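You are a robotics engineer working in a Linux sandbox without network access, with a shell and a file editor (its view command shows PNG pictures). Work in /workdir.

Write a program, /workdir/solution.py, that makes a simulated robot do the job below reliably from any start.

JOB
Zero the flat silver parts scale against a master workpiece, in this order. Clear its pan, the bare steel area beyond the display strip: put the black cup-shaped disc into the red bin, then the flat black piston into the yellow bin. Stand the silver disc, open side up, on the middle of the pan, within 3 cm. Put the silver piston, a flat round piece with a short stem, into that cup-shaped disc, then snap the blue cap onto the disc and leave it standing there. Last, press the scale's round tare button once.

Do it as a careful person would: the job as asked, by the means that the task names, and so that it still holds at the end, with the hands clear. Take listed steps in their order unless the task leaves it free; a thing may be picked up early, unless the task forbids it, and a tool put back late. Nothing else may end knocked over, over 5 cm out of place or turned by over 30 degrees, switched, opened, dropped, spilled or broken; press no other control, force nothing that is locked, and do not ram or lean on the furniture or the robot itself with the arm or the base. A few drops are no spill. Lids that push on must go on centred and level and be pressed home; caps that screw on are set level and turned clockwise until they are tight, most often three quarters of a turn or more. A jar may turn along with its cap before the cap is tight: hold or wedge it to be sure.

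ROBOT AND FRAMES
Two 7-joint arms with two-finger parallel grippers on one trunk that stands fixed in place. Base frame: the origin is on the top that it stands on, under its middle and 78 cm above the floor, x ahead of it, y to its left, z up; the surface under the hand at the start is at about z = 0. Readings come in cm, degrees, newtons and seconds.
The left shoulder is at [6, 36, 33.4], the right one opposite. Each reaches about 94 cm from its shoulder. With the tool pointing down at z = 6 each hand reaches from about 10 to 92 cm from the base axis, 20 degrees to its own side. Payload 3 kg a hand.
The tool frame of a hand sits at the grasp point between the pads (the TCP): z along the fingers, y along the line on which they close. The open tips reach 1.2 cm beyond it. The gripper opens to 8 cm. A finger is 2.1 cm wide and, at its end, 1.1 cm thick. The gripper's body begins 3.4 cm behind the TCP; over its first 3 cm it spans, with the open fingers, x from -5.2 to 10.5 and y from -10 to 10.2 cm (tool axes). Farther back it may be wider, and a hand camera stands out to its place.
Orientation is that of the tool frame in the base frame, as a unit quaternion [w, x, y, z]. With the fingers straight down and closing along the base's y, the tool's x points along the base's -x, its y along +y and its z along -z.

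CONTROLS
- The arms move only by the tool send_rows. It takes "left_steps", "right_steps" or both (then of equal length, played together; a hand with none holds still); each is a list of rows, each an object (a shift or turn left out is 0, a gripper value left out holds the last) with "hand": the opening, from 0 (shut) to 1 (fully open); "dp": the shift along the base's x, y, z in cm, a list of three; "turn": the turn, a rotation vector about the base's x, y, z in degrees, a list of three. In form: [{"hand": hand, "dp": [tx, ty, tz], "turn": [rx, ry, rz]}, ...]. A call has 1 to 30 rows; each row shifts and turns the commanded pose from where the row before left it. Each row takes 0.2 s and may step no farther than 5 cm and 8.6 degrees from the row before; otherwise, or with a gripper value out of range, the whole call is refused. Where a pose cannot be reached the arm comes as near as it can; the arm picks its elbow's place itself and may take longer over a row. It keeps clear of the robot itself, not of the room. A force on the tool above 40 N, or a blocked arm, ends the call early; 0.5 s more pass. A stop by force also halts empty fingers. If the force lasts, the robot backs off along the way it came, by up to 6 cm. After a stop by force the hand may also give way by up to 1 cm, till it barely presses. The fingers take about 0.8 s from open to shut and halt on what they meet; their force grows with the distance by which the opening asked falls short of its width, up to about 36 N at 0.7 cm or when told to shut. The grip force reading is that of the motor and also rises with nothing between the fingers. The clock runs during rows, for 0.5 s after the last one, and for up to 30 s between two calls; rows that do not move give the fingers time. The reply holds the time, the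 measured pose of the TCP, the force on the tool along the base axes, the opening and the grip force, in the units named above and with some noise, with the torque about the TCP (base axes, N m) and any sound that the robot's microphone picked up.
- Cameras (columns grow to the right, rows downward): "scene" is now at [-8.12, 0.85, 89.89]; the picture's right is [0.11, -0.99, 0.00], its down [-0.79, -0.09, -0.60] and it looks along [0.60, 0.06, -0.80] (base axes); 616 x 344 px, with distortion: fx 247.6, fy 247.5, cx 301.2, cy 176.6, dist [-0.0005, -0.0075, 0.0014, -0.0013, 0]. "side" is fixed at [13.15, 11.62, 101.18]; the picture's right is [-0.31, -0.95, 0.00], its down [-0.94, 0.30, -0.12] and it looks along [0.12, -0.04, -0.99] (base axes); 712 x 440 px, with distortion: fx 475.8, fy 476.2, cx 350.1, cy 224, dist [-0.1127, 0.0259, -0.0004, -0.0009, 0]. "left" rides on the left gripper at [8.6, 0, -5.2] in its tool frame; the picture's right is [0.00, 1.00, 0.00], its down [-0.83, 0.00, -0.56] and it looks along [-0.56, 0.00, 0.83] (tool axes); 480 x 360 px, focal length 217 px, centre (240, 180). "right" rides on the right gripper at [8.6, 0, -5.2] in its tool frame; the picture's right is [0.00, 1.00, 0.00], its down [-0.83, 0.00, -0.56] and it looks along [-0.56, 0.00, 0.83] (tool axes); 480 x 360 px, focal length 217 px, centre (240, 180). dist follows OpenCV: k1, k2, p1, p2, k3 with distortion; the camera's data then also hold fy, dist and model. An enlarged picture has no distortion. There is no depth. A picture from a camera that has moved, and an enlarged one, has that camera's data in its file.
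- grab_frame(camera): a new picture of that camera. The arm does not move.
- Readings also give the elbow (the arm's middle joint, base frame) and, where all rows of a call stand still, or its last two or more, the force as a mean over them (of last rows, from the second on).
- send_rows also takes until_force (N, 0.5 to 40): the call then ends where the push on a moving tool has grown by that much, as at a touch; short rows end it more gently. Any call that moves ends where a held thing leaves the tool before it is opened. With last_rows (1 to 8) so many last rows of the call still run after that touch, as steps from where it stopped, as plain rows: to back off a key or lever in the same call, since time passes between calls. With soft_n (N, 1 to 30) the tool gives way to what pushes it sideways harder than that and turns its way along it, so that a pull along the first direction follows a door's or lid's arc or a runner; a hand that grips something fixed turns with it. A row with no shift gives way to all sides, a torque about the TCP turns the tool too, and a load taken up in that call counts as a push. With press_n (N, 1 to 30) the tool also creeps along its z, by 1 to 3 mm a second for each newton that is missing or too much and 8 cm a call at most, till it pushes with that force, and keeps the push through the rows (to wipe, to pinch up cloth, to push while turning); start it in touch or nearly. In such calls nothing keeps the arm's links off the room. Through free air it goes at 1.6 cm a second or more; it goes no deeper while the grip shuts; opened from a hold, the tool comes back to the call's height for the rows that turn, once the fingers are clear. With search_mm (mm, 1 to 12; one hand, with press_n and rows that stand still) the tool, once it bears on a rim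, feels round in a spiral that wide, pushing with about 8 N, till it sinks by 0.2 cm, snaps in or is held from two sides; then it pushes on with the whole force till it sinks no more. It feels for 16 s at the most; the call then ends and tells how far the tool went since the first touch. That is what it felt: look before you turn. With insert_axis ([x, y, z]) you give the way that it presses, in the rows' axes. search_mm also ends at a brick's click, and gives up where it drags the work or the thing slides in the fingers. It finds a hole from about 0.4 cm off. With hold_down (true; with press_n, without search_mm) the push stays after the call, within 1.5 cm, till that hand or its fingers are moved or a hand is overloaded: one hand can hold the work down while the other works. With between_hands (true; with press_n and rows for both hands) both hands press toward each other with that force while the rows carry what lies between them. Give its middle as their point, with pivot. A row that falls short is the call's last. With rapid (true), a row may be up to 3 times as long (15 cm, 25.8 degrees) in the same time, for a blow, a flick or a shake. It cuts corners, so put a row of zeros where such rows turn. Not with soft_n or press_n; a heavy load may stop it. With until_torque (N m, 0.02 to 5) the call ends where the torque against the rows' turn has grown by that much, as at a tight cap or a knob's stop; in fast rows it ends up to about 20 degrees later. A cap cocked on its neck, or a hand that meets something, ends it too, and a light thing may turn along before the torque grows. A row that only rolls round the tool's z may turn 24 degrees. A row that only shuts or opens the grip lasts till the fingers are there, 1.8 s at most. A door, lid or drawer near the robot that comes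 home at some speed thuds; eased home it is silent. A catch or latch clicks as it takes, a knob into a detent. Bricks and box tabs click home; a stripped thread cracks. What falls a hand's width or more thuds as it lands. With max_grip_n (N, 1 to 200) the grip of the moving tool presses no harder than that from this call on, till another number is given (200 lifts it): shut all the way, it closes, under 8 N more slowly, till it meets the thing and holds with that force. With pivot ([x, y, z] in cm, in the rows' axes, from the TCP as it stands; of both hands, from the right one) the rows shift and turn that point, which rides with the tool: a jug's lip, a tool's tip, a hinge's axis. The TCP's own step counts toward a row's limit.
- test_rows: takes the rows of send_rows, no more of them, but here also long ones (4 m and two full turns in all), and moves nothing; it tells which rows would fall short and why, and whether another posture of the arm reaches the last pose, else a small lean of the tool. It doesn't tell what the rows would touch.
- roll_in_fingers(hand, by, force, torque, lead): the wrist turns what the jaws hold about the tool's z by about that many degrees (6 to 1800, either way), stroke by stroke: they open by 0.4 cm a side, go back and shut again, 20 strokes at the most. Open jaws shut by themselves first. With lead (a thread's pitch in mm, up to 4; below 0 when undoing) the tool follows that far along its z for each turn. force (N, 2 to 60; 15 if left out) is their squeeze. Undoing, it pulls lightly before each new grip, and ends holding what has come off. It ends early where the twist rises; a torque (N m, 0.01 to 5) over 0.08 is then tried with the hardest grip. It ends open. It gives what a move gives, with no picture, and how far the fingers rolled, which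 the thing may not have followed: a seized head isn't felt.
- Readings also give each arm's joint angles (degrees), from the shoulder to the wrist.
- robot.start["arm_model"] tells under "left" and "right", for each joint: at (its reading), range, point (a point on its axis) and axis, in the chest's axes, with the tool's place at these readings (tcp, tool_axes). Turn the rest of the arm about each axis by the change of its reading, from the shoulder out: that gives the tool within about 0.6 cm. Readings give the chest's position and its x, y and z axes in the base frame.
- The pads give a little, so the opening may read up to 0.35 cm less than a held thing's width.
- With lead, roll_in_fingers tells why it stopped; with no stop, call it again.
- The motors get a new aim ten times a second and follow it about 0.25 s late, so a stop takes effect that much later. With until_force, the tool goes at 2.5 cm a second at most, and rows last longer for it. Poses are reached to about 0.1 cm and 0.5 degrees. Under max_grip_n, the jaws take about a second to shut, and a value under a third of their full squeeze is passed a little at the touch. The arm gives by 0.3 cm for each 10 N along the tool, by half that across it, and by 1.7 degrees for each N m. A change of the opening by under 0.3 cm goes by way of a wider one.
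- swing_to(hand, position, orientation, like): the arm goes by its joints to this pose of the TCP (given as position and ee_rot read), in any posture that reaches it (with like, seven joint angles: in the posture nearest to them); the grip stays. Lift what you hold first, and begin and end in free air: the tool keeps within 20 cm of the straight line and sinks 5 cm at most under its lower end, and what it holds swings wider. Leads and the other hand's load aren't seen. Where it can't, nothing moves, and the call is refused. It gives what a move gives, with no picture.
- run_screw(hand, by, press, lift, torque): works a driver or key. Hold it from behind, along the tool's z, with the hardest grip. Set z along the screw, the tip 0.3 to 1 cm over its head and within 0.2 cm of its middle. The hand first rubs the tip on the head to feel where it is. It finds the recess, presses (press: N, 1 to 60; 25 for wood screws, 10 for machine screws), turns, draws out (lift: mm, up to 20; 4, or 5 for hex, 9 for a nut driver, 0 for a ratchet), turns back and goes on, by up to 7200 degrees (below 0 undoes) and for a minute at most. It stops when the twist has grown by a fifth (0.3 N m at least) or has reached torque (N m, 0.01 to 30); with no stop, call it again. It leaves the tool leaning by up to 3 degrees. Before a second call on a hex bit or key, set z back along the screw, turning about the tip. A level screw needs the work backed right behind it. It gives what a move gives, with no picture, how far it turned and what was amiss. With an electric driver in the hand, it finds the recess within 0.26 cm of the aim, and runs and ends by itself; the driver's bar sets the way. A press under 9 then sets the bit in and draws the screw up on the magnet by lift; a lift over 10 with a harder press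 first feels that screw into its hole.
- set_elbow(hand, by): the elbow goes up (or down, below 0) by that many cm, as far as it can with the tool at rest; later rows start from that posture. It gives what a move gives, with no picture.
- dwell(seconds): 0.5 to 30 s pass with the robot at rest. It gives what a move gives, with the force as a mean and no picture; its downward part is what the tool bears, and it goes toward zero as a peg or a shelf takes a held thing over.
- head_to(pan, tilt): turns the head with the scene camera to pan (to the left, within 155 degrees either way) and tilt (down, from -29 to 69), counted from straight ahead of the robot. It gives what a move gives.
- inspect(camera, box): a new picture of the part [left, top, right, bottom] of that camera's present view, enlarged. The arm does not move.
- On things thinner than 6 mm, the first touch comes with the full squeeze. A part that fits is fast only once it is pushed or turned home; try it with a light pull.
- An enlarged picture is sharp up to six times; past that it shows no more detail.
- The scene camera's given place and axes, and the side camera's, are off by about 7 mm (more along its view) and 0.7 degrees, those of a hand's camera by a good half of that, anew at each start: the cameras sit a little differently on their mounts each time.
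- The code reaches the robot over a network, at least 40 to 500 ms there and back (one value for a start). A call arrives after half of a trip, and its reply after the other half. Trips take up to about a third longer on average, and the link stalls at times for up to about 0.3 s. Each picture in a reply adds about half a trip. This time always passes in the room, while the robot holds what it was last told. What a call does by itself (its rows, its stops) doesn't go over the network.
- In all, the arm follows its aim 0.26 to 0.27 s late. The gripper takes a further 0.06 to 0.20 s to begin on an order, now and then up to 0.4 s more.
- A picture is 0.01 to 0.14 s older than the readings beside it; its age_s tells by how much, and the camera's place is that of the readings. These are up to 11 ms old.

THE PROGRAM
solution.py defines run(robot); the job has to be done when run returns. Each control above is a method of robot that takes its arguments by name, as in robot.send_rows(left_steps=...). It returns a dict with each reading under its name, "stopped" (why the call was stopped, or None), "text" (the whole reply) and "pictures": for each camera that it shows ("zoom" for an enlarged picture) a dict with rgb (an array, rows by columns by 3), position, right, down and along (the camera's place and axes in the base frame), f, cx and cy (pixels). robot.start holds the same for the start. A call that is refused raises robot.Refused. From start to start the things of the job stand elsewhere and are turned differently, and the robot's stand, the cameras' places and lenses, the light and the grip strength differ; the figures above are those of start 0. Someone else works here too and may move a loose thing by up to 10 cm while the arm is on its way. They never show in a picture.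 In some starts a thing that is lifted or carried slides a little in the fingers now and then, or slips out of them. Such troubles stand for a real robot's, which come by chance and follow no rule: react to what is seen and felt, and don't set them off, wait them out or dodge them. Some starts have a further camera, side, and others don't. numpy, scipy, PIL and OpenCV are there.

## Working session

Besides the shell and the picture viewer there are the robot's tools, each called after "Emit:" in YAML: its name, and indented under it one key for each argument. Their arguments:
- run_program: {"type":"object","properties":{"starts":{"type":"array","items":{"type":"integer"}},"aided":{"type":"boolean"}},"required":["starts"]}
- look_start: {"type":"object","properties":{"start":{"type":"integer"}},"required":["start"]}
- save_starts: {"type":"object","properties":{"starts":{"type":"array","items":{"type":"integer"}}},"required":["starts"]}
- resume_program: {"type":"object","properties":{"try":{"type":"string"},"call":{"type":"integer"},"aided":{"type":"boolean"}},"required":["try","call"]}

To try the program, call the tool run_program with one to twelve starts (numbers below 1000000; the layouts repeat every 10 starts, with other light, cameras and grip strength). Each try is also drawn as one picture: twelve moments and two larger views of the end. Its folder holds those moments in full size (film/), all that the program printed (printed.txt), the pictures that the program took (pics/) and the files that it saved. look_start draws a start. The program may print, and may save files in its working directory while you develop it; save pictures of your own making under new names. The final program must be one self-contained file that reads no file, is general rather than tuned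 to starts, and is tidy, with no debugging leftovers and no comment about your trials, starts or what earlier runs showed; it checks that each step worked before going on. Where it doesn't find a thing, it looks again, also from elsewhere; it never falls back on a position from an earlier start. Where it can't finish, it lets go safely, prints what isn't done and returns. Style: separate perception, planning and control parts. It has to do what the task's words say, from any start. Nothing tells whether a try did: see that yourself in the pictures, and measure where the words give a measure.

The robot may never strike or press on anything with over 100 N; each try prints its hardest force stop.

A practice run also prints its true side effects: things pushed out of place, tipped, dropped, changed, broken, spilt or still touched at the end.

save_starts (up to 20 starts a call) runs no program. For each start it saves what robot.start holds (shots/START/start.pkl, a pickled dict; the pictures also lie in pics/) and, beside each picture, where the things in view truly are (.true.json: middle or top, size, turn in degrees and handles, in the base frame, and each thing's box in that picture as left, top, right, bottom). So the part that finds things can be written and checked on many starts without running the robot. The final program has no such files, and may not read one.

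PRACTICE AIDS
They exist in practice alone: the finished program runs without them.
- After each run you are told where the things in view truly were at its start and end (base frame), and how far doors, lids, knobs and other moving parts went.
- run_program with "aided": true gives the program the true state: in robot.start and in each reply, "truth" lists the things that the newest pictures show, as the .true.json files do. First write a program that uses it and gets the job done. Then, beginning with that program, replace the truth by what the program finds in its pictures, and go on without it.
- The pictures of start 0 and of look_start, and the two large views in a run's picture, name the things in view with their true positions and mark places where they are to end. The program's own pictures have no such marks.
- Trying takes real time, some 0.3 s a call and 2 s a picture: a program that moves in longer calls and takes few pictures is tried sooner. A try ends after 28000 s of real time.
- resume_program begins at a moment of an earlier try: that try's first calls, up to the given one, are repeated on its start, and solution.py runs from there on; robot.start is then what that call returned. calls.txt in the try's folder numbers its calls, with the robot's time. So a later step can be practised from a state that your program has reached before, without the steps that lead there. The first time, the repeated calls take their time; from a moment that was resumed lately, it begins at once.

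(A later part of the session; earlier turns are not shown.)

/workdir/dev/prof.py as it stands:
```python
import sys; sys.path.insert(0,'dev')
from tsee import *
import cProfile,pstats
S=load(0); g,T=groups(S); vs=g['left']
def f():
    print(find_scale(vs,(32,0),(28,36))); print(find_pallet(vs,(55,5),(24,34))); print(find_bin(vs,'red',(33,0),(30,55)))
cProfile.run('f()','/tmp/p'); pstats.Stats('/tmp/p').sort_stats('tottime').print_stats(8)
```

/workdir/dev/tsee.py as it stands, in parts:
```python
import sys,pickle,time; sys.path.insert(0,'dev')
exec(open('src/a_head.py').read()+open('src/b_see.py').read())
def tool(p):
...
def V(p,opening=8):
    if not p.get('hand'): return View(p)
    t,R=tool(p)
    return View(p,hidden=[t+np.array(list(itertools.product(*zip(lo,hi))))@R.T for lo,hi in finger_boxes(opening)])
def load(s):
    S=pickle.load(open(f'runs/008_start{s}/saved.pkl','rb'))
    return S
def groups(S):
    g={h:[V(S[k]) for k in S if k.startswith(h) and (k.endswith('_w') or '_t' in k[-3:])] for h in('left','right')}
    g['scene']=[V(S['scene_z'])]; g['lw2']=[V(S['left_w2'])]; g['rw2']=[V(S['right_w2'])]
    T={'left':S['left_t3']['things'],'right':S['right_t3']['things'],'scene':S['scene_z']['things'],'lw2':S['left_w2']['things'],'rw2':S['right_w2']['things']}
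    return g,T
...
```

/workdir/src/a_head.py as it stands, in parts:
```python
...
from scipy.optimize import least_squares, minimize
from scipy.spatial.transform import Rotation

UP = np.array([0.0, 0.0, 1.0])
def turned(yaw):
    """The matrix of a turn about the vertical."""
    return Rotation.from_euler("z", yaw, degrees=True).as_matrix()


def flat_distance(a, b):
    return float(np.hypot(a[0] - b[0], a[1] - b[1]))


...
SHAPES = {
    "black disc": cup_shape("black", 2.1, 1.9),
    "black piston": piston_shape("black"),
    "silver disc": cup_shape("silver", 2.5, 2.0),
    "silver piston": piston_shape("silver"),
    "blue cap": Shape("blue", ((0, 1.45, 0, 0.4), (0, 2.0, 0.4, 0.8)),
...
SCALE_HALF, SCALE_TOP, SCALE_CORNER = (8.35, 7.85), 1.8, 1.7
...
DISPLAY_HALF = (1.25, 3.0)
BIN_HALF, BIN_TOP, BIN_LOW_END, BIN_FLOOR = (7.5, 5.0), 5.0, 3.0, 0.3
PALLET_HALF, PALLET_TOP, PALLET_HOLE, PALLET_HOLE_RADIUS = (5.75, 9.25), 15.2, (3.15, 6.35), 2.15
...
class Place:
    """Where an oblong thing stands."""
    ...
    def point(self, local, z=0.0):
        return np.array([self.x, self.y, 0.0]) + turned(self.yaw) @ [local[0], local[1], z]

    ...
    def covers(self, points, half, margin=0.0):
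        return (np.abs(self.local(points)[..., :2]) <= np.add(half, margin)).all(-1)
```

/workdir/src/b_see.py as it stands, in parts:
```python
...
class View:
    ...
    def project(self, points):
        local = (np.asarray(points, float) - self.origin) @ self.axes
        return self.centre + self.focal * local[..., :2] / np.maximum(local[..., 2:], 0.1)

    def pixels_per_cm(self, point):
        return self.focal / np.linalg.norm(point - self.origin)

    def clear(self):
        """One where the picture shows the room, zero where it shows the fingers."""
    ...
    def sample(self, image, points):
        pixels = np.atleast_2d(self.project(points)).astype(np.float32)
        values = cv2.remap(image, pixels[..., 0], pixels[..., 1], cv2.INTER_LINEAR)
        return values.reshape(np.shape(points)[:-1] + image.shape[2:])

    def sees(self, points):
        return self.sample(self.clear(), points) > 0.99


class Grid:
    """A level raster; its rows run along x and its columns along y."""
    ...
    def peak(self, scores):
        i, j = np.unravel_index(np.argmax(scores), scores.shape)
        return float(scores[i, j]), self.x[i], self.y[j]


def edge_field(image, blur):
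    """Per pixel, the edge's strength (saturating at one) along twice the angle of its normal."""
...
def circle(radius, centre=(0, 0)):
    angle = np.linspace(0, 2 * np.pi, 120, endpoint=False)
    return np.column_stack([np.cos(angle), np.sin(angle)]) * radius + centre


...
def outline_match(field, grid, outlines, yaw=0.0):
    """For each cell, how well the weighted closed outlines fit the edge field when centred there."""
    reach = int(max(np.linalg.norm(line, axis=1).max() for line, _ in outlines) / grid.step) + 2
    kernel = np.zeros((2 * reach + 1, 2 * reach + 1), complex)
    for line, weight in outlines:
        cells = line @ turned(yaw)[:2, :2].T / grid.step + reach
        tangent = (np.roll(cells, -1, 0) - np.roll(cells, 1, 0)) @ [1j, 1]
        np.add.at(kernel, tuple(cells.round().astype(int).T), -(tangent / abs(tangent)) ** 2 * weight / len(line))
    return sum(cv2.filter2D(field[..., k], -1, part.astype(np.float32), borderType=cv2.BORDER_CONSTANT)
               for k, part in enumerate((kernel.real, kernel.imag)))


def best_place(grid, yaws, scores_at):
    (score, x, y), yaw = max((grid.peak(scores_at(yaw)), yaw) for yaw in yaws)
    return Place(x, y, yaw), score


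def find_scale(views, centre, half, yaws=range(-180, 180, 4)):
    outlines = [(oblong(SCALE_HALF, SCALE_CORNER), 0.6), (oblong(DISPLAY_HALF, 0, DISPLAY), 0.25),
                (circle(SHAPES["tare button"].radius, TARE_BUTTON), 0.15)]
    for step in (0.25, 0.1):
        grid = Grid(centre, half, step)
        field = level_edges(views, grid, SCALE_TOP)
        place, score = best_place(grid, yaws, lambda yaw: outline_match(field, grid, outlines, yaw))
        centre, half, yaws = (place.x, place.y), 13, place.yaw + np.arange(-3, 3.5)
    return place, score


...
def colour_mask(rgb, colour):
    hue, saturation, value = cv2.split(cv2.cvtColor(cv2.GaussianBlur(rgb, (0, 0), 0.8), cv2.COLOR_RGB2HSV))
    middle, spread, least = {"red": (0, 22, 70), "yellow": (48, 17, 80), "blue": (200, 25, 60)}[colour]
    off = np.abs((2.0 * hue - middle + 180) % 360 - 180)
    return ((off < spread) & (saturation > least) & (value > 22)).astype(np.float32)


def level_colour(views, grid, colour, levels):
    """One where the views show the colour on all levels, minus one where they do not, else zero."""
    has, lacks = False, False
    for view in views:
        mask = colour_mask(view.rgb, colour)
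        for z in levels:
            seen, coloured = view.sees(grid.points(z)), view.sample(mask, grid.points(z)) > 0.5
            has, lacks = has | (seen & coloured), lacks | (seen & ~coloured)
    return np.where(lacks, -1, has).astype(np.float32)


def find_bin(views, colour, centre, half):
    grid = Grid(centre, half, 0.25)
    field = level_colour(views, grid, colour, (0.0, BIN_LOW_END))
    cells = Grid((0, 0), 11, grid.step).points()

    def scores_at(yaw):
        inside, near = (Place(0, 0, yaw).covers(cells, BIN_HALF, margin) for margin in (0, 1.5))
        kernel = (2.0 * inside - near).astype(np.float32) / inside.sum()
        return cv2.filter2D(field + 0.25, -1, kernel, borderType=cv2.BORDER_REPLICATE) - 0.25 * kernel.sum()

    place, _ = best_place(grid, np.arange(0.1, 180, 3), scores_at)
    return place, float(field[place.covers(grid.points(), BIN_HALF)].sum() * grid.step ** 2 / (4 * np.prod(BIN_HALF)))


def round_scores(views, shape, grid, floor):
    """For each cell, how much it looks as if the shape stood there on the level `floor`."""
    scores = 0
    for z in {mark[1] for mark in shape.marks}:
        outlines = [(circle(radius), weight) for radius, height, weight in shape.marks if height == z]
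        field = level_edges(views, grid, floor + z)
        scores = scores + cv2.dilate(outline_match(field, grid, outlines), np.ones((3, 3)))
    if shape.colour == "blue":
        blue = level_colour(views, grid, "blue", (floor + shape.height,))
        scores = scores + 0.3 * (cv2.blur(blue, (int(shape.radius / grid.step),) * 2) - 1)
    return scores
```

```bash
cd /workdir; python - <<'E'
s=open('src/b_see.py').read()
s=s.replace('''    kernel = np.zeros((2 * reach + 1, 2 * reach + 1), complex)''','''    kernel = np.zeros((2 * reach + 1, 2 * reach + 1), np.complex64)''')
s=s.replace('''    return sum(cv2.filter2D(field[..., k], -1, part.astype(np.float32), borderType=cv2.BORDER_CONSTANT)
               for k, part in enumerate((kernel.real, kernel.imag)))''','''    return correlate(field[..., 0] + 1j * field[..., 1], kernel, "same", "fft").real''')
s=s.replace('''        return cv2.filter2D(field + 0.25, -1, kernel, borderType=cv2.BORDER_REPLICATE) - 0.25 * kernel.sum()''','''        return correlate(field, kernel, "same", "fft")''')
open('src/b_see.py','w').write(s)
s=open('src/a_head.py').read()
s=s.replace("from scipy.spatial","from scipy.signal import correlate\nfrom scipy.spatial")
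open('src/a_head.py','w').write(s)
E
timeout 300 python dev/prof.py | cut -c1-150 | head -14;  timeout 500 python -u dev/tsee.py
```

```text
(Place(x=np.float64(31.400000000000183), y=np.float64(10.350000000000012), yaw=np.float64(0.0)), 0.7815755605697632)
(Place(x=np.float64(46.25), y=np.float64(10.5), yaw=-6), 0.19774885475635529)
(Place(x=np.float64(39.75), y=np.float64(32.25), yaw=np.float64(93.1)), 0.99875)
Mon Dec 21 07:53:29 2026    /tmp/p

         76776 function calls (76650 primitive calls) in 3.577 seconds

   Ordered by: internal time
   List reduced from 275 to 8 due to restriction <8>

   ncalls  tottime  percall  cumtime  percall filename:lineno(function)
      330    0.759    0.002    0.759    0.002 {built-in method scipy.fft._pocketfft.pypocketfft.c2c}
       78    0.732    0.009    0.732    0.009 <string>:133(project)
       60    0.405    0.007    0.405    0.007 {built-in method scipy.fft._pocketfft.pypocketfft.c2r}
0 left  scale  0.2    0 0.78 | pal 13.3  -6 0.20 | red  1.3   -3 1.00 | yellow  0.3   -1 0.56 3.1s
0 right scale  0.3    1 0.73 | pal 17.3  -6 0.18 | red  0.4    0 0.85 | yellow  0.5   -1 0.94 2.7s
0 scene scale  0.8    1 0.73 | pal 26.4   2 0.28 | red  1.5    0 1.00 | yellow  0.8   -1 0.99 3.6s
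0 lw2   scale  0.1    0 0.63 | pal  0.6   0 0.27 | red  1.3  -12 0.45 | yellow  0.3    2 0.99 2.9s
0 rw2   scale  0.4    0 0.76 | pal  0.3   0 0.50 | red  1.1   -3 1.00 | yellow  1.5    5 1.00 2.9s
1 left  scale  0.3    0 0.64 | pal  0.3   0 0.25 | red  0.4    1 0.91 | yellow  0.5    7 0.89 3.4s
1 right scale  0.4    0 0.74 | pal 31.6   0 0.19 | red  0.3    1 0.83 | yellow  0.8    1 0.92 3.4s
1 scene scale  1.1    1 0.66 | pal  1.0   0 0.19 | red  1.3    1 0.96 | yellow  0.8    1 0.94 2.9s
1 lw2   scale 23.9   -1 0.32 | pal  0.4   0 0.42 | red  0.7    1 0.37 | yellow  0.1    1 0.96 2.8s
1 rw2   scale  2.9 -181 0.32 | pal  0.3   0 0.50 | red  0.4    1 1.00 | yellow  0.9    1 0.96 3.1s
2 left  scale  0.2    0 0.69 | pal  0.3   0 0.55 | red  1.1   -3 1.00 | yellow  0.8   -1 0.99 4.1s
2 right scale  0.8    1 0.60 | pal  0.0   0 0.34 | red  1.5   -3 1.00 | yellow  1.8   -7 0.98 4.6s
2 scene scale  0.4    0 0.68 | pal  0.5   0 0.32 | red  1.0   -3 1.00 | yellow  1.6   -1 0.99 4.0s
2 lw2   scale 30.3   -8 0.33 | pal  0.3   0 0.52 | red  1.1   -3 0.97 | yellow  0.3   -1 1.00 3.0s
2 rw2   scale 24.8  -71 0.25 | pal  0.5   0 0.46 | red  0.8    0 1.00 | yellow  1.3   -1 0.81 3.4s
3 left  scale  0.3    1 0.51 | pal  1.3   0 0.33 | red  0.4    0 1.00 | yellow  2.0    0 0.98 3.5s
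3 right scale  0.5    0 0.53 | pal  0.7   0 0.25 | red  0.5    0 0.99 | yellow  0.8    0 0.99 2.7s
3 scene scale  1.0    0 0.54 | pal  0.9   0 0.36 | red  1.7    3 1.00 | yellow  0.8    0 1.00 2.4s
3 lw2   scale 39.6 -110 0.19 | pal  0.5   0 0.37 | red  0.9    0 0.51 | yellow  2.5    0 1.00 2.6s
3 rw2   scale 25.1  100 0.26 | pal  0.3   0 0.56 | red  0.3    0 0.82 | yellow  2.0   78 0.53 3.1s
4 left  scale  0.8    1 0.57 | pal  1.3   0 0.40 | red  1.1    0 0.99 | yellow  0.5   -1 0.93 4.1s
4 right scale  0.4    0 0.79 | pal  0.4   0 0.35 | red  0.5    0 0.99 | yellow  0.6   -1 0.89 4.1s
4 scene scale  0.8   -1 0.78 | pal  0.8   0 0.35 | red  1.3    0 1.00 | yellow  0.8   -1 0.90 3.4s
4 lw2   scale 39.0  -24 0.34 | pal  1.5   0 0.38 | red  1.5    0 0.98 | yellow  0.5   -1 0.98 3.2s
4 rw2   scale 19.8  -77 0.33 | pal  0.4   0 0.50 | red  0.3    3 1.00 | yellow  0.5   -1 0.65 3.1s
5 left  scale  0.2    1 0.55 | pal  1.5   0 0.26 | red  0.9   -1 0.99 | yellow  1.2    1 0.73 3.6s
5 right scale  0.1   -1 0.58 | pal  6.3  -6 0.19 | red  0.8   -1 0.99 | yellow  0.6    1 0.83 3.7s
5 scene scale  2.2    0 0.57 | pal  2.9  -2 0.25 | red  1.7   -1 0.98 | yellow  2.9    1 0.85 2.8s
5 lw2   scale  2.2 -179 0.36 | pal  0.5   2 0.35 | red  0.4    2 0.85 | yellow  0.7    1 0.98 3.0s
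5 rw2   scale  2.4 -179 0.28 | pal  0.8   0 0.38 | red  0.6   -1 0.98 | yellow  1.3    1 0.24 3.1s
6 left  scale  0.8    1 0.61 | pal  0.7   0 0.36 | red  1.3    2 0.97 | yellow  1.5    1 0.99 3.7s
6 right scale  0.4   -1 0.62 | pal  1.4   0 0.23 | red  1.2    2 0.98 | yellow  1.1    1 0.96 3.9s
6 scene scale  0.5    0 0.76 | pal  0.4   0 0.36 | red  0.6   -1 0.97 | yellow  1.0    4 0.99 3.1s
6 lw2   scale  0.7   -2 0.34 | pal  1.0   0 0.38 | red  1.6    2 0.58 | yellow  0.4    1 1.00 3.7s
6 rw2   scale  0.4    1 0.39 | pal  0.8   0 0.53 | red  0.8    2 0.99 | yellow  1.3   -2 1.00 3.5s
7 left  scale  0.2    1 0.65 | pal 11.9  -6 0.23 | red  0.4    0 0.97 | yellow  2.0  -13 0.77 3.1s
7 right scale  0.4    0 0.66 | pal 12.6  10 0.20 | red  0.9    0 0.96 | yellow  1.6   -7 0.40 2.9s
7 scene scale  1.1    0 0.67 | pal 30.4  -6 0.28 | red  1.0    0 0.95 | yellow  2.2   -1 1.00 2.5s
7 lw2   scale  0.4    1 0.74 | pal  0.3   0 0.33 | red  0.6    0 0.76 | yellow  1.2   -4 1.00 2.7s
7 rw2   scale  0.2    0 0.62 | pal  0.8   0 0.41 | red  0.5    0 0.98 | yellow  1.6   -1 0.99 3.5s
8 left  scale  0.1    0 0.70 | pal  0.3   0 0.52 | red  0.6    1 1.00 | yellow  3.3   86 0.33 3.8s
8 right scale  0.1    1 0.67 | pal  0.3   0 0.33 | red  0.1   -2 0.99 | yellow  0.2   -1 0.90 4.4s
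8 scene scale  0.5    0 0.68 | pal  0.9   2 0.33 | red  1.7    1 1.00 | yellow  1.6   -7 0.60 3.1s
8 lw2   scale  2.4 -181 0.26 | pal  0.0   0 0.53 | red  3.8   85 0.75 | yellow  0.1   -1 0.93 4.0s
8 rw2   scale  2.4 -180 0.25 | pal  0.0   0 0.48 | red  3.5   88 0.56 | yellow  6.1  -67 -0.01 3.7s
9 left  scale  0.5    0 0.65 | pal  0.6   0 0.22 | red  0.5    1 0.93 | yellow  2.6    0 0.31 2.6s
9 right scale  0.4    0 0.58 | pal  0.8   0 0.25 | red  1.0    1 0.86 | yellow  0.7    0 0.99 2.7s
9 scene scale  1.0    1 0.70 | pal  1.4   0 0.18 | red  1.1    1 0.98 | yellow  1.7    0 0.99 2.1s
9 lw2   scale  2.9 -181 0.33 | pal  0.7   0 0.43 | red  0.5   -2 0.92 | yellow  0.9    0 1.00 2.3s
9 rw2   scale  2.3 -180 0.33 | pal  0.8   0 0.34 | red  1.1    1 0.92 | yellow 92.7   21 -0.00 2.1s
10 left  scale  0.3    0 0.61 | pal 12.4   2 0.20 | red  1.0    0 0.99 | yellow  1.2   -1 0.43 3.0s
10 right scale  0.6    0 0.73 | pal 27.9  12 0.17 | red  1.8   -9 0.82 | yellow  0.4   -1 0.94 3.1s
10 scene scale  1.7    0 0.73 | pal 25.7   0 0.28 | red  2.2    0 0.99 | yellow  2.3    5 1.00 3.4s
10 lw2   scale  0.4   -1 0.51 | pal  0.8   2 0.26 | red  1.3  -15 0.44 | yellow  1.5    2 1.00 3.1s
10 rw2   scale  0.6    0 0.76 | pal  0.2   0 0.49 | red  1.6   -3 1.00 | yellow  0.7    2 1.00 3.0s
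11 left  scale  0.6    0 0.58 | pal  0.7   0 0.25 | red  0.4    1 0.97 | yellow  1.1   -2 0.97 3.7s
11 right scale  0.6    0 0.75 | pal 31.8   0 0.19 | red  0.5    1 0.94 | yellow  1.1    1 0.99 3.7s
11 scene scale  0.9    0 0.63 | pal 13.0  12 0.22 | red  1.1    1 0.98 | yellow  0.7    1 0.97 3.0s
11 lw2   scale 24.6    0 0.35 | pal  0.1   0 0.37 | red  0.2    1 0.31 | yellow  1.0    1 1.00 2.8s
11 rw2   scale  2.3 -181 0.34 | pal  1.1   0 0.51 | red  0.5    1 1.00 | yellow  1.0    1 0.96 3.1s
```

```bash
cd /workdir; cat > dev/ov.py <<'E'
import sys; sys.path.insert(0,'dev')
from tsee import *
def box(im,v,place,lo,hi,col,sc):
    C=np.array([place.point(c[:2],c[2]) for c in itertools.product(*zip(lo,hi))]); u=(v.project(C)+.5)*sc
    for i in range(8):
        for b in (1,2,4):
            if not i&b: cv2.line(im,tuple(u[i].astype(int)),tuple(u[i|b].astype(int)),col,1,cv2.LINE_AA)
STATION=[((-5.75,-9.25,14.5),(5.75,9.25,15.2)),((-4.8,-8,10.8),(4.8,8,14.5)),((-4.5,-9,0),(3,-2.5,10.7)),((-2.5,-9,6),(3,80,11)),((-9.5,25,6),(-2,29,13.5)),((-21,31,0),(-8,55,5.5))]
out=[]
for s,k in ((6,'left_w'),(6,'right_w'),(8,'left_w2'),(2,'right_w2'),(6,'left_t2'),(6,'scene_z')):
    S=load(s); v=V(S[k]); th=S[k]['things']; sc=800/v.rgb.shape[1]; im=cv2.resize(v.rgb,None,fx=sc,fy=sc,interpolation=cv2.INTER_CUBIC)
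    c=np.array(th['red']['centre'])+[3.1,-6.3,0]
    for lo,hi in STATION: box(im,v,Place(c[0],c[1],0),lo,hi,(255,0,255),sc)
    for n in('rejects bin','pistons bin'): box(im,v,Place(*th[n]['centre'][:2],th[n]['yaw']),(-7.5,-5,0),(7.5,5,5),(0,255,0),sc)
    m=cv2.resize(v.clear(),im.shape[1::-1]); cs,_=cv2.findContours((m<.5).astype(np.uint8),cv2.RETR_LIST,2); cv2.drawContours(im,cs,-1,(0,255,255),1)
    out.append(cv2.copyMakeBorder(im,0,600-im.shape[0],0,0,0))
cv2.imwrite('dev/m.png',np.vstack([np.hstack(out[i:i+2]) for i in (0,2,4)])[:,:,::-1])
E
python dev/ov.py
```

```text
(no output)
```

View /workdir/dev/m.png

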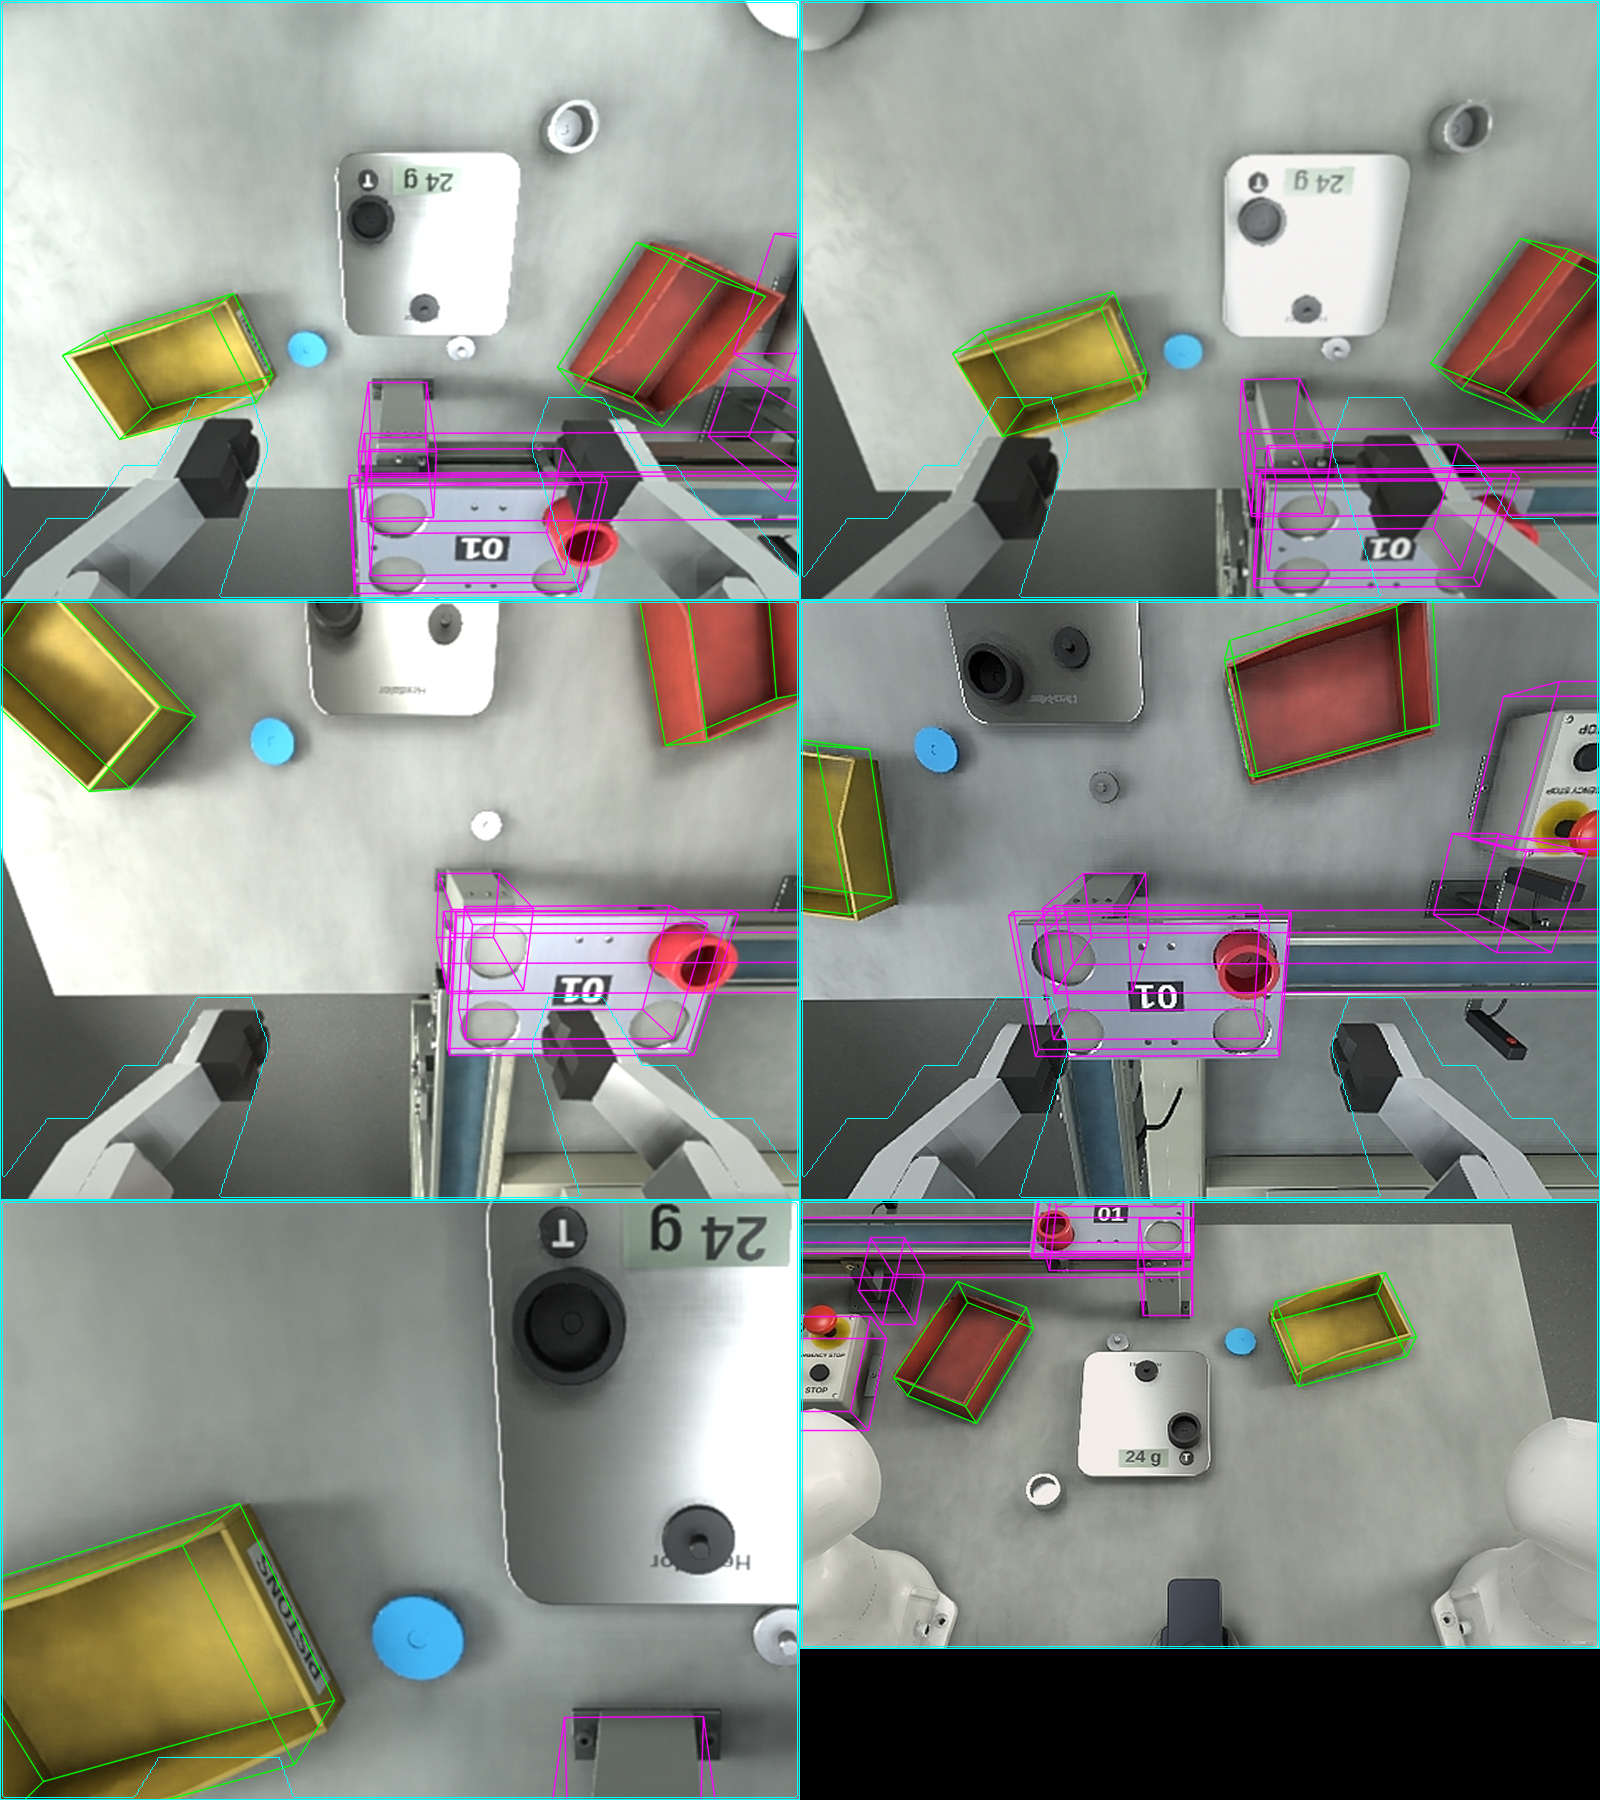

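```bash
cd /workdir; python - <<'E'
s=open('src/b_see.py').read()
a=s.index("def find_bin("); b=s.index("def round_scores(")
s=s[:a]+'''def bin_outline(view, place):
    """Where in the picture a bin at this place would be; its low end is at its +x."""
    profile = ((-BIN_HALF[0], 0), (-BIN_HALF[0], BIN_TOP), (BIN_SLOPE_START, BIN_TOP),
               (BIN_HALF[0], BIN_LOW_END), (BIN_HALF[0], 0))
    corners = np.array([(x, y, z) for x, z in profile for y in (-BIN_HALF[1], BIN_HALF[1])])
    pixels = view.project(corners @ turned(place.yaw).T + [place.x, place.y, 0])
    hull = cv2.convexHull(np.round(16 * np.clip(pixels, -2000, 2000)).astype(np.int32))
    return cv2.fillConvexPoly(np.zeros(view.rgb.shape[:2], np.uint8), hull, 1, cv2.LINE_8, 4) > 0


def find_bin(view, colour, centre, half):
    """The bin's place, and the share of it that the picture bears out."""
    grid = Grid(centre, half, 0.4)
    field = level_colour(view, grid, colour, (0.0, BIN_LOW_END))
    cells = Grid((0, 0), 11.2, grid.step).points()

    def scores_at(yaw):
        inside, near = (Place(0, 0, yaw).covers(cells, BIN_HALF, margin) for margin in (0, 1.5))
        return correlate(field, (2.0 * inside - near).astype(np.float32), "same", "fft")

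    rough, _ = best_place(grid, np.arange(0.1, 180, 6), scores_at)
    votes = (2 * cv2.morphologyEx(colour_mask(view.rgb, colour), cv2.MORPH_CLOSE, np.ones((7, 7))) - 1) * view.clear()
    fits = [descend(lambda p: -votes[bin_outline(view, Place(*p))].sum(), [rough.x, rough.y, yaw], [1, 1, 6], 0.05)
            for yaw in (rough.yaw, rough.yaw + 180)]
    place = Place(*min(fits, key=lambda fit: fit.fun).x)
    return place, float(field[place.covers(grid.points(), BIN_HALF, -0.5)].sum() * grid.step ** 2
                        / (4 * np.prod(np.subtract(BIN_HALF, 0.5))))


'''+s[b:]
s=s.replace('''def level_colour(views, grid, colour, levels):
    """One where the views show the colour on all levels, minus one where they do not, else zero."""
    has, lacks = False, False
    for view in views:
        mask = colour_mask(view.rgb, colour)
        for z in levels:
            seen, coloured = view.sees(grid.points(z)), view.sample(mask, grid.points(z)) > 0.5
            has, lacks = has | (seen & coloured), lacks | (seen & ~coloured)
''','''def level_colour(view, grid, colour, levels):
    """One where the view shows the colour on all levels, minus one where it does not, else zero."""
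    mask, has, lacks = colour_mask(view.rgb, colour), False, False
    for z in levels:
        seen, coloured = view.sees(grid.points(z)), view.sample(mask, grid.points(z)) > 0.5
        has, lacks = has | (seen & coloured), lacks | (seen & ~coloured)
''')
s=s.replace('level_colour(views, grid, "blue"','level_colour(views[0], grid, "blue"')
s=s.replace('''def find_scale(''','''def descend(cost, start, steps, tolerance):
    start = np.asarray(start, float)
    simplex = np.vstack([start, start + np.diag(steps)])
    return minimize(cost, start, method="Nelder-Mead",
                    options=dict(initial_simplex=simplex, xatol=tolerance, fatol=np.inf, maxfev=600))


def find_scale(''')
s=s.replace("local = (np.asarray(points, float) - self.origin) @ self.axes","local = np.tensordot(np.asarray(points, float) - self.origin, self.axes, 1)")
s+='''def peaks(grid, scores, least, apart=2.0, most=4):
    """The best few places of a score map, as (score, x, y)."""
    scores, found = scores.copy(), []
    while len(found) < most and scores.max() > least:
        found.append(grid.peak(cv2.blur(scores, (3, 3))))
        scores[np.hypot(grid.x[:, None] - found[-1][1], grid.y - found[-1][2]) < apart] = -1
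    return found


@dataclass(frozen=True)
class Sighting:
    """A round thing as fitted to one picture."""
    foot: np.ndarray
    axis: np.ndarray
    score: float

    @property
    def tilt(self):
        return float(np.degrees(np.arccos(np.clip(self.axis[2], -1, 1))))


def frame_about(axis):
    """A rotation matrix whose third column is the axis."""
    return Rotation.align_vectors([axis], [UP])[0].as_matrix()


def visible_edges(view, shape, foot, frame):
    """Points of the shape's edges, with their tangents, that neither it nor the fingers hide."""
    unit = np.column_stack([circle(1.0), np.zeros(120)])
    points = np.vstack([unit[::1 if radius > 1 else 2] * radius + z * UP for radius, z in shape.edges])
    tangents = np.cross(UP, points)
    sight = (view.origin - foot) @ frame - points
    sight /= np.linalg.norm(sight, axis=1)[:, None]
    probes = points[:, None] + np.arange(0.15, 4, 0.1)[:, None] * sight[:, None]
    radius, z = np.hypot(probes[..., 0], probes[..., 1]), probes[..., 2]
    shown = view.sees(foot + points @ frame.T)
    for inner, outer, bottom, top in shape.solids:
        shown &= ~((radius > inner + 0.04) & (radius < outer - 0.04) & (z > bottom) & (z < top - 0.04)).any(1)
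    return points[shown], tangents[shown]


def fit_round(view, shape, foot, axis=UP, slack=0.0, shifts=((1, 0, 0), (0, 1, 0)), tilts=()):
    """Fit the shape's edges to a close picture. It may move along `shifts` and turn about `tilts`;
    with `slack`, a start that far round is tried as well."""
    foot, frame, shifts = np.asarray(foot, float), frame_about(axis), np.array(shifts, float)
    tilts = np.array(tilts, float).reshape(-1, 3) / shape.radius
    scale = view.pixels_per_cm(foot)

    def posed(values):
        turn = Rotation.from_rotvec(values[len(shifts):] @ tilts).as_matrix()
        return foot + values[:len(shifts)] @ shifts, turn @ frame

    def misfit(values):
        place, axes = posed(values)
        pixels = view.project(place + np.stack([points, points + 0.01 * tangents]) @ axes.T)
        normal = -((pixels[1] - pixels[0]) @ [1, 1j]) ** 2
        at = pixels[:1].astype(np.float32)
        edge = cv2.remap(field, at[..., 0], at[..., 1], cv2.INTER_LINEAR)[0]
        return -np.mean((edge[:, 0] * normal.real + edge[:, 1] * normal.imag) / (np.abs(normal) + 1e-9))

    values = np.zeros(len(shifts) + len(tilts))
    for blur in (0.045, 0.025, 0.014):
        field = edge_field(view.rgb, max(blur * scale, 0.8))
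        points, tangents = visible_edges(view, shape, *posed(values))
        if len(points) < 30:
            return Sighting(foot, axis, 0.0)
        if slack:
            offsets = np.arange(-slack, slack + 0.01, 0.06)
            values = min((np.r_[a, b, values[2:]] for a in offsets for b in offsets), key=misfit)
            points, tangents = visible_edges(view, shape, *posed(values))
            slack = 0
        fit = descend(misfit, values, np.full(len(values), blur), 0.002)
        values = fit.x
    place, axes = posed(values)
    return Sighting(place, axes[:, 2], -fit.fun)


def face_colour(view, shape, sighting):
    """Whether the thing's upper face looks blue, black or silver."""
    def ring(radius, z):
        points = sighting.foot + np.column_stack([circle(radius), np.full(120, z)]) @ frame_about(sighting.axis).T
        return points[view.sees(points)]

    face, around = ring(*shape.face), ring(shape.radius + 0.9, 0)
    if not len(face) or not len(around):
        return None
    grey = cv2.cvtColor(view.rgb, cv2.COLOR_RGB2GRAY).astype(np.float32)
    return view.sample(colour_mask(view.rgb, "blue"), face).mean(), np.median(view.sample(grey, face)), np.median(view.sample(grey, around))


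'''
open('src/b_see.py','w').write(s)
s=open('src/a_head.py').read()
s=s.replace("BIN_HALF, BIN_TOP, BIN_LOW_END, BIN_FLOOR = (7.5, 5.0), 5.0, 3.0, 0.3","BIN_HALF, BIN_TOP, BIN_LOW_END, BIN_SLOPE_START, BIN_FLOOR = (7.5, 5.0), 5.0, 3.0, 2.3, 0.3")
open('src/a_head.py','w').write(s)
E
cat > dev/tsee2.py <<'E'
import sys; sys.path.insert(0,'dev')
from tsee import *
N={'cap':'blue cap','bd':'black disc','bp':'black piston','cup':'silver disc','pis':'silver piston'}
for s in range(12):
    S=load(s); g,T=groups(S)
    for k in ('left','right','scene'):
        vs=g[k]; th=T[k]; t0=time.time(); o=f'{s} {k:5s}'
        for col,n in(('red','rejects bin'),('yellow','pistons bin')):
            p,sc=find_bin(vs[0],col,(33,0),(30,55)); o+=f'|{col[0]} {flat_distance((p.x,p.y),th[n]["centre"]):3.1f} {(p.yaw-th[n]["yaw"]+180)%360-180:4.0f} {sc:.2f}'
        pan=np.array(th['parts scale pan']['top']); sc=Place(pan[0]-1.8,pan[1],0); done=[]
        for a,n in N.items():
            X=np.array(th[a]['centre']); on=a in('bd','bp')
            grid=Grid(pan,11,.1) if on else Grid((30,0),(24,32),.1)
            m=round_scores(vs,SHAPES[n],grid,1.8*on); P=grid.points()
            m[sc.covers(P,SCALE_HALF)!=on]=-1
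            for b in('rejects bin','pistons bin'): m[Place(*th[b]['centre'][:2],th[b]['yaw']).covers(P,BIN_HALF,1)]=-1
            m[P[...,0]>th['red']['centre'][0]]=-1
            for d in done: m[np.linalg.norm(P[...,:2]-d[:2],axis=-1)<2.9]=-1
            pk=peaks(grid,m,0); tr=[q for q in pk if flat_distance(q[1:],X)<(1 if k!='scene' else 2.5)]; fl=[q for q in pk if q not in tr[:1]]
            o+=f'|{a} {tr[0][0] if tr else 0:.2f}/{fl[0][0] if fl else 0:.2f}'+('!' if not tr or pk[0] is not tr[0] else ' '); done.append(X)
        print(o,f'{time.time()-t0:.1f}s')
E
timeout 550 python -u dev/tsee2.py
```

```text
0 left |r 0.3   -1 0.97|y 0.3    0 0.58|cap 0.80/0.14 |bd 0.74/0.40 |bp 0.74/0.39 |cup 0.76/0.35 |pis 0.55/0.23  4.2s
0 right|r 0.3    0 0.88|y 0.5   -0 0.99|cap 0.82/0.00 |bd 0.76/0.38 |bp 0.60/0.39 |cup 0.58/0.37 |pis 0.57/0.20  3.4sTraceback (most recent call last):
  File "/workdir/dev/tsee2.py", line 12, in <module>
    X=np.array(th[a]['centre']); on=a in('bd','bp')
               ~~^^^
KeyError: 'cap'
```

```bash
cd /workdir; sed -i "s/vs=g\[k\]; th=T\[k\];/vs=g[k]; th={**T['rw2'],**T[k]};/" dev/tsee2.py; timeout 550 python -u dev/tsee2.py
```

```text
0 left |r 0.3   -1 0.97|y 0.3    0 0.58|cap 0.80/0.14 |bd 0.74/0.40 |bp 0.74/0.39 |cup 0.76/0.35 |pis 0.55/0.23  3.9s
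0 right|r 0.3    0 0.88|y 0.5   -0 0.99|cap 0.82/0.00 |bd 0.76/0.38 |bp 0.60/0.39 |cup 0.58/0.37 |pis 0.57/0.20  4.1s
0 scene|r 1.1    0 1.00|y 0.8    1 1.01|cap 0.75/0.27 |bd 0.73/0.49 |bp 0.73/0.37 |cup 0.74/0.34 |pis 0.51/0.31  2.7s
1 left |r 0.3    1 0.98|y 0.6   -0 0.95|cap 0.82/0.27 |bd 0.66/0.33 |bp 0.72/0.34 |cup 0.77/0.37 |pis 0.50/0.31  3.7s
1 right|r 0.5    1 0.90|y 0.2    1 0.99|cap 0.82/0.03 |bd 0.77/0.38 |bp 0.74/0.33 |cup 0.71/0.46 |pis 0.66/0.30  3.6s
1 scene|r 1.2    1 1.00|y 1.0   -0 1.00|cap 0.77/0.27 |bd 0.68/0.44 |bp 0.74/0.37 |cup 0.73/0.33 |pis 0.48/0.33  2.3s
2 left |r 0.2   -0 1.00|y 0.3    0 0.99|cap 0.84/0.25 |bd 0.72/0.48 |bp 0.65/0.42 |cup 0.83/0.43 |pis 0.56/0.39  4.3s
2 right|r 0.6   -2 0.95|y 1.4    0 0.97|cap 0.83/0.20 |bd 0.74/0.34 |bp 0.76/0.35 |cup 0.79/0.46 |pis 0.71/0.30  3.3s
2 scene|r 0.6    1 1.00|y 1.5  178 1.00|cap 0.78/0.29 |bd 0.70/0.50 |bp 0.68/0.38 |cup 0.68/0.35 |pis 0.47/0.27  2.2s
3 left |r 0.4    2 1.00|y 1.8   -0 1.00|cap 0.82/0.15 |bd 0.80/0.40 |bp 0.77/0.37 |cup 0.79/0.38 |pis 0.54/0.30  3.7s
3 right|r 0.7    1 1.00|y 0.4    0 1.00|cap 0.83/0.02 |bd 0.69/0.40 |bp 0.70/0.36 |cup 0.68/0.48 |pis 0.71/0.27  3.5s
3 scene|r 1.1    1 1.00|y 1.0   -1 1.00|cap 0.75/0.20 |bd 0.78/0.38 |bp 0.71/0.31 |cup 0.64/0.37 |pis 0.51/0.31  2.5s
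4 left |r 1.2   -0 1.00|y 0.7   -1 1.00|cap 0.79/0.11 |bd 0.76/0.45 |bp 0.74/0.38 |cup 0.71/0.48 |pis 0.72/0.38  3.4s
4 right|r 0.2    0 1.00|y 0.4   -2 0.95|cap 0.81/0.00 |bd 0.81/0.39 |bp 0.74/0.42 |cup 0.55/0.47 |pis 0.73/0.28  3.7s
4 scene|r 1.3 -180 1.00|y 0.6   -2 0.99|cap 0.75/0.28 |bd 0.73/0.44 |bp 0.74/0.33 |cup 0.71/0.45 |pis 0.67/0.33  2.6s
5 left |r 0.7    1 1.00|y 1.4   -0 0.78|cap 0.80/0.20 |bd 0.69/0.44 |bp 0.73/0.39 |cup 0.72/0.46 |pis 0.64/0.37  4.5s
5 right|r 0.4    2 1.00|y 1.4   -2 0.86|cap 0.82/0.23 |bd 0.70/0.33 |bp 0.76/0.32 |cup 0.80/0.44 |pis 0.68/0.32  4.2s
5 scene|r 1.6  180 1.00|y 3.2    0 0.95|cap 0.00/0.76!|bd 0.68/0.43 |bp 0.71/0.34 |cup 0.74/0.63 |pis 0.44/0.33  2.6s
6 left |r 1.6   -0 1.00|y 1.0 -179 1.00|cap 0.83/0.17 |bd 0.75/0.30 |bp 0.70/0.35 |cup 0.77/0.36 |pis 0.70/0.32  3.4s
6 right|r 1.3    1 1.00|y 0.8    1 0.97|cap 0.82/0.00 |bd 0.67/0.38 |bp 0.70/0.42 |cup 0.57/0.34 |pis 0.62/0.26  3.5s
6 scene|r 0.4    1 1.00|y 0.5    0 1.00|cap 0.79/0.26 |bd 0.75/0.46 |bp 0.71/0.33 |cup 0.69/0.29 |pis 0.58/0.35  2.1s
7 left |r 0.5   -0 1.00|y 1.4    2 0.74|cap 0.78/0.23 |bd 0.71/0.44 |bp 0.71/0.36 |cup 0.74/0.36 |pis 0.55/0.19  3.6s
7 right|r 0.8   -1 1.00|y 1.8    0 0.35|cap 0.81/0.15 |bd 0.72/0.51 |bp 0.73/0.32 |cup 0.74/0.35 |pis 0.50/0.37  3.7s
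7 scene|r 1.0   -1 1.00|y 2.1  178 1.00|cap 0.80/0.28 |bd 0.76/0.53 |bp 0.74/0.36 |cup 0.80/0.34 |pis 0.47/0.27  2.6s
8 left |r 0.3    1 1.00|y 3.5  -91 0.35|cap 0.81/0.26 |bd 0.77/0.48 |bp 0.63/0.47 |cup 0.79/0.36 |pis 0.49/0.42  3.4s
8 right|r 0.1    0 1.00|y 0.1  180 0.94|cap 0.82/0.21 |bd 0.65/0.38 |bp 0.74/0.36 |cup 0.82/0.42 |pis 0.65/0.31  3.4s
8 scene|r 0.8    0 1.00|y 2.7  110 0.70|cap 0.80/0.29 |bd 0.72/0.54 |bp 0.65/0.39 |cup 0.70/0.34 |pis 0.55/0.32  2.3s
9 left |r 0.8   -1 1.00|y 1.0    1 0.28|cap 0.82/0.29 |bd 0.66/0.45 |bp 0.63/0.47 |cup 0.77/0.38 |pis 0.59/0.40  4.2s
9 right|r 1.5   -2 0.98|y 0.6 -180 1.02|cap 0.81/0.28 |bd 0.66/0.31 |bp 0.72/0.33 |cup 0.80/0.37 |pis 0.60/0.34  3.9s
9 scene|r 1.1    1 1.00|y 1.7 -180 0.98|cap 0.78/0.28 |bd 0.70/0.51 |bp 0.69/0.36 |cup 0.83/0.36 |pis 0.50/0.31  2.7s
10 left |r 0.7   -0 1.00|y 1.3    0 0.40|cap 0.81/0.11 |bd 0.70/0.40 |bp 0.71/0.38 |cup 0.77/0.35 |pis 0.59/0.22  3.4s
10 right|r 2.2   -0 0.84|y 0.2    2 1.00|cap 0.81/0.00 |bd 0.75/0.39 |bp 0.62/0.39 |cup 0.57/0.31 |pis 0.51/0.20  4.8s
10 scene|r 2.0    0 1.00|y 1.9    1 1.00|cap 0.77/0.26 |bd 0.75/0.42 |bp 0.70/0.37 |cup 0.72/0.35 |pis 0.57/0.36  2.3s
11 left |r 0.3   -0 1.00|y 1.0    0 1.00|cap 0.82/0.20 |bd 0.71/0.32 |bp 0.71/0.37 |cup 0.73/0.42 |pis 0.61/0.34  3.1s
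11 right|r 0.5    0 0.98|y 1.0    1 1.00|cap 0.81/0.08 |bd 0.78/0.37 |bp 0.73/0.36 |cup 0.76/0.46 |pis 0.69/0.22  3.1s
11 scene|r 1.1    0 1.00|y 0.6    0 1.00|cap 0.78/0.24 |bd 0.70/0.44 |bp 0.72/0.35 |cup 0.68/0.37 |pis 0.48/0.28  2.1s
```

```bash
cd /workdir; cat > dev/tsee3.py <<'E'
import sys; sys.path.insert(0,'dev')
from tsee import *
N={'cap':'blue cap','bd':'black disc','bp':'black piston','cup':'silver disc','pis':'silver piston','tare':'tare button'}
res={}
for s in range(12):
    S=load(s)
    for k in S:
        if '_c_' not in k: continue
        a=k.split('_')[-1]; v=V(S[k]); X=np.array(S[k]['X']); X[2]=1.8*(a in('bd','bp','tare')); sh=SHAPES[N[a]]; t0=time.time()
        f=fit_round(v,sh,X,slack=.9); dt=time.time()-t0
        g=fit_round(v,sh,f.foot,shifts=np.eye(3),tilts=np.eye(3)[:2])
        oth='silver piston' if a in('cap','bd','cup','tare') else 'silver disc'
        w=fit_round(v,SHAPES[oth],X,slack=.9); e=fit_round(v,sh,X+[0,2.5,0],slack=.6)
        c=face_colour(v,sh,f)
        res.setdefault(a,[]).append([f.score,g.score,w.score,e.score,np.linalg.norm(f.foot-X),g.foot[2]-X[2],g.tilt,c[0],c[1],c[2],c[1]/c[2],dt])
np.set_printoptions(precision=2,suppress=True,linewidth=150)
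print('score free wrong empty err dz tilt blue face around ratio time')
for a,r in res.items():
    r=np.array(r); print(a,len(r)); print(' min',r.min(0)); print(' med',np.median(r,0)); print(' max',r.max(0))
E
timeout 550 python -u dev/tsee3.py
```

```text
score free wrong empty err dz tilt blue face around ratio time
bd 22
 min [ 0.23  0.32  0.14 -0.    0.06 -0.84  0.1   0.   25.89 52.22  0.34  0.47]
 med [ 0.38  0.64  0.16  0.07  0.37  0.27  0.56  0.   35.64 68.71  0.51  0.64]
 max [  0.69   0.69   0.2    0.14   0.6    0.79   9.43   0.    48.15 120.22   0.6    0.79]
pis 24
 min [  0.28   0.39   0.04   0.01   0.02  -0.34   0.17   0.    81.79 102.35   0.79   0.44]
 med [  0.48   0.57   0.13   0.05   0.38   0.09   1.15   0.   120.93 137.02   0.88   0.61]
 max [  0.62   0.63   0.18   0.07   0.76   0.95   3.94   0.   153.29 159.59   1.06   0.67]
cap 21
 min [  0.25   0.67   0.14   0.     0.05  -0.92   0.17   1.   110.66  84.3    1.05   0.37]
 med [  0.45   0.68   0.17   0.03   0.4    0.36   0.53   1.   131.84 119.5    1.12   0.57]
 max [  0.69   0.71   0.25   0.15   0.86   1.02   1.11   1.   185.55 156.54   1.32   0.62]
tare 16
 min [ 0.63  0.69  0.12  0.13  0.01 -0.5   2.11  0.   32.   81.71  0.31  0.26]
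 med [  0.7    0.73   0.15   0.23   0.34   0.03   4.19   0.    45.11 101.79   0.45   0.46]
 max [  0.78   0.78   0.19   0.29   0.52   0.28  10.15   0.    61.56 125.83   0.53   0.53]
bp 12
 min [ 0.37  0.45  0.05  0.03  0.04 -0.04  0.35  0.   33.36 91.49  0.28  0.37]
 med [  0.52   0.58   0.11   0.06   0.39   0.07   1.25   0.    38.8  111.75   0.35   0.61]
 max [  0.58   0.62   0.17   0.12   0.68   0.53   2.34   0.    46.59 126.37   0.42   0.69]
cup 12
 min [ 0.29  0.62  0.17 -0.    0.19 -0.66  0.1   0.   96.37 78.03  0.96  0.44]
 med [  0.48   0.69   0.25   0.06   0.36   0.14   0.4    0.   140.41  99.     1.36   0.66]
 max [  0.69   0.73   0.31   0.1    0.73   0.73   0.75   0.   163.   126.48   1.65   0.74]
```

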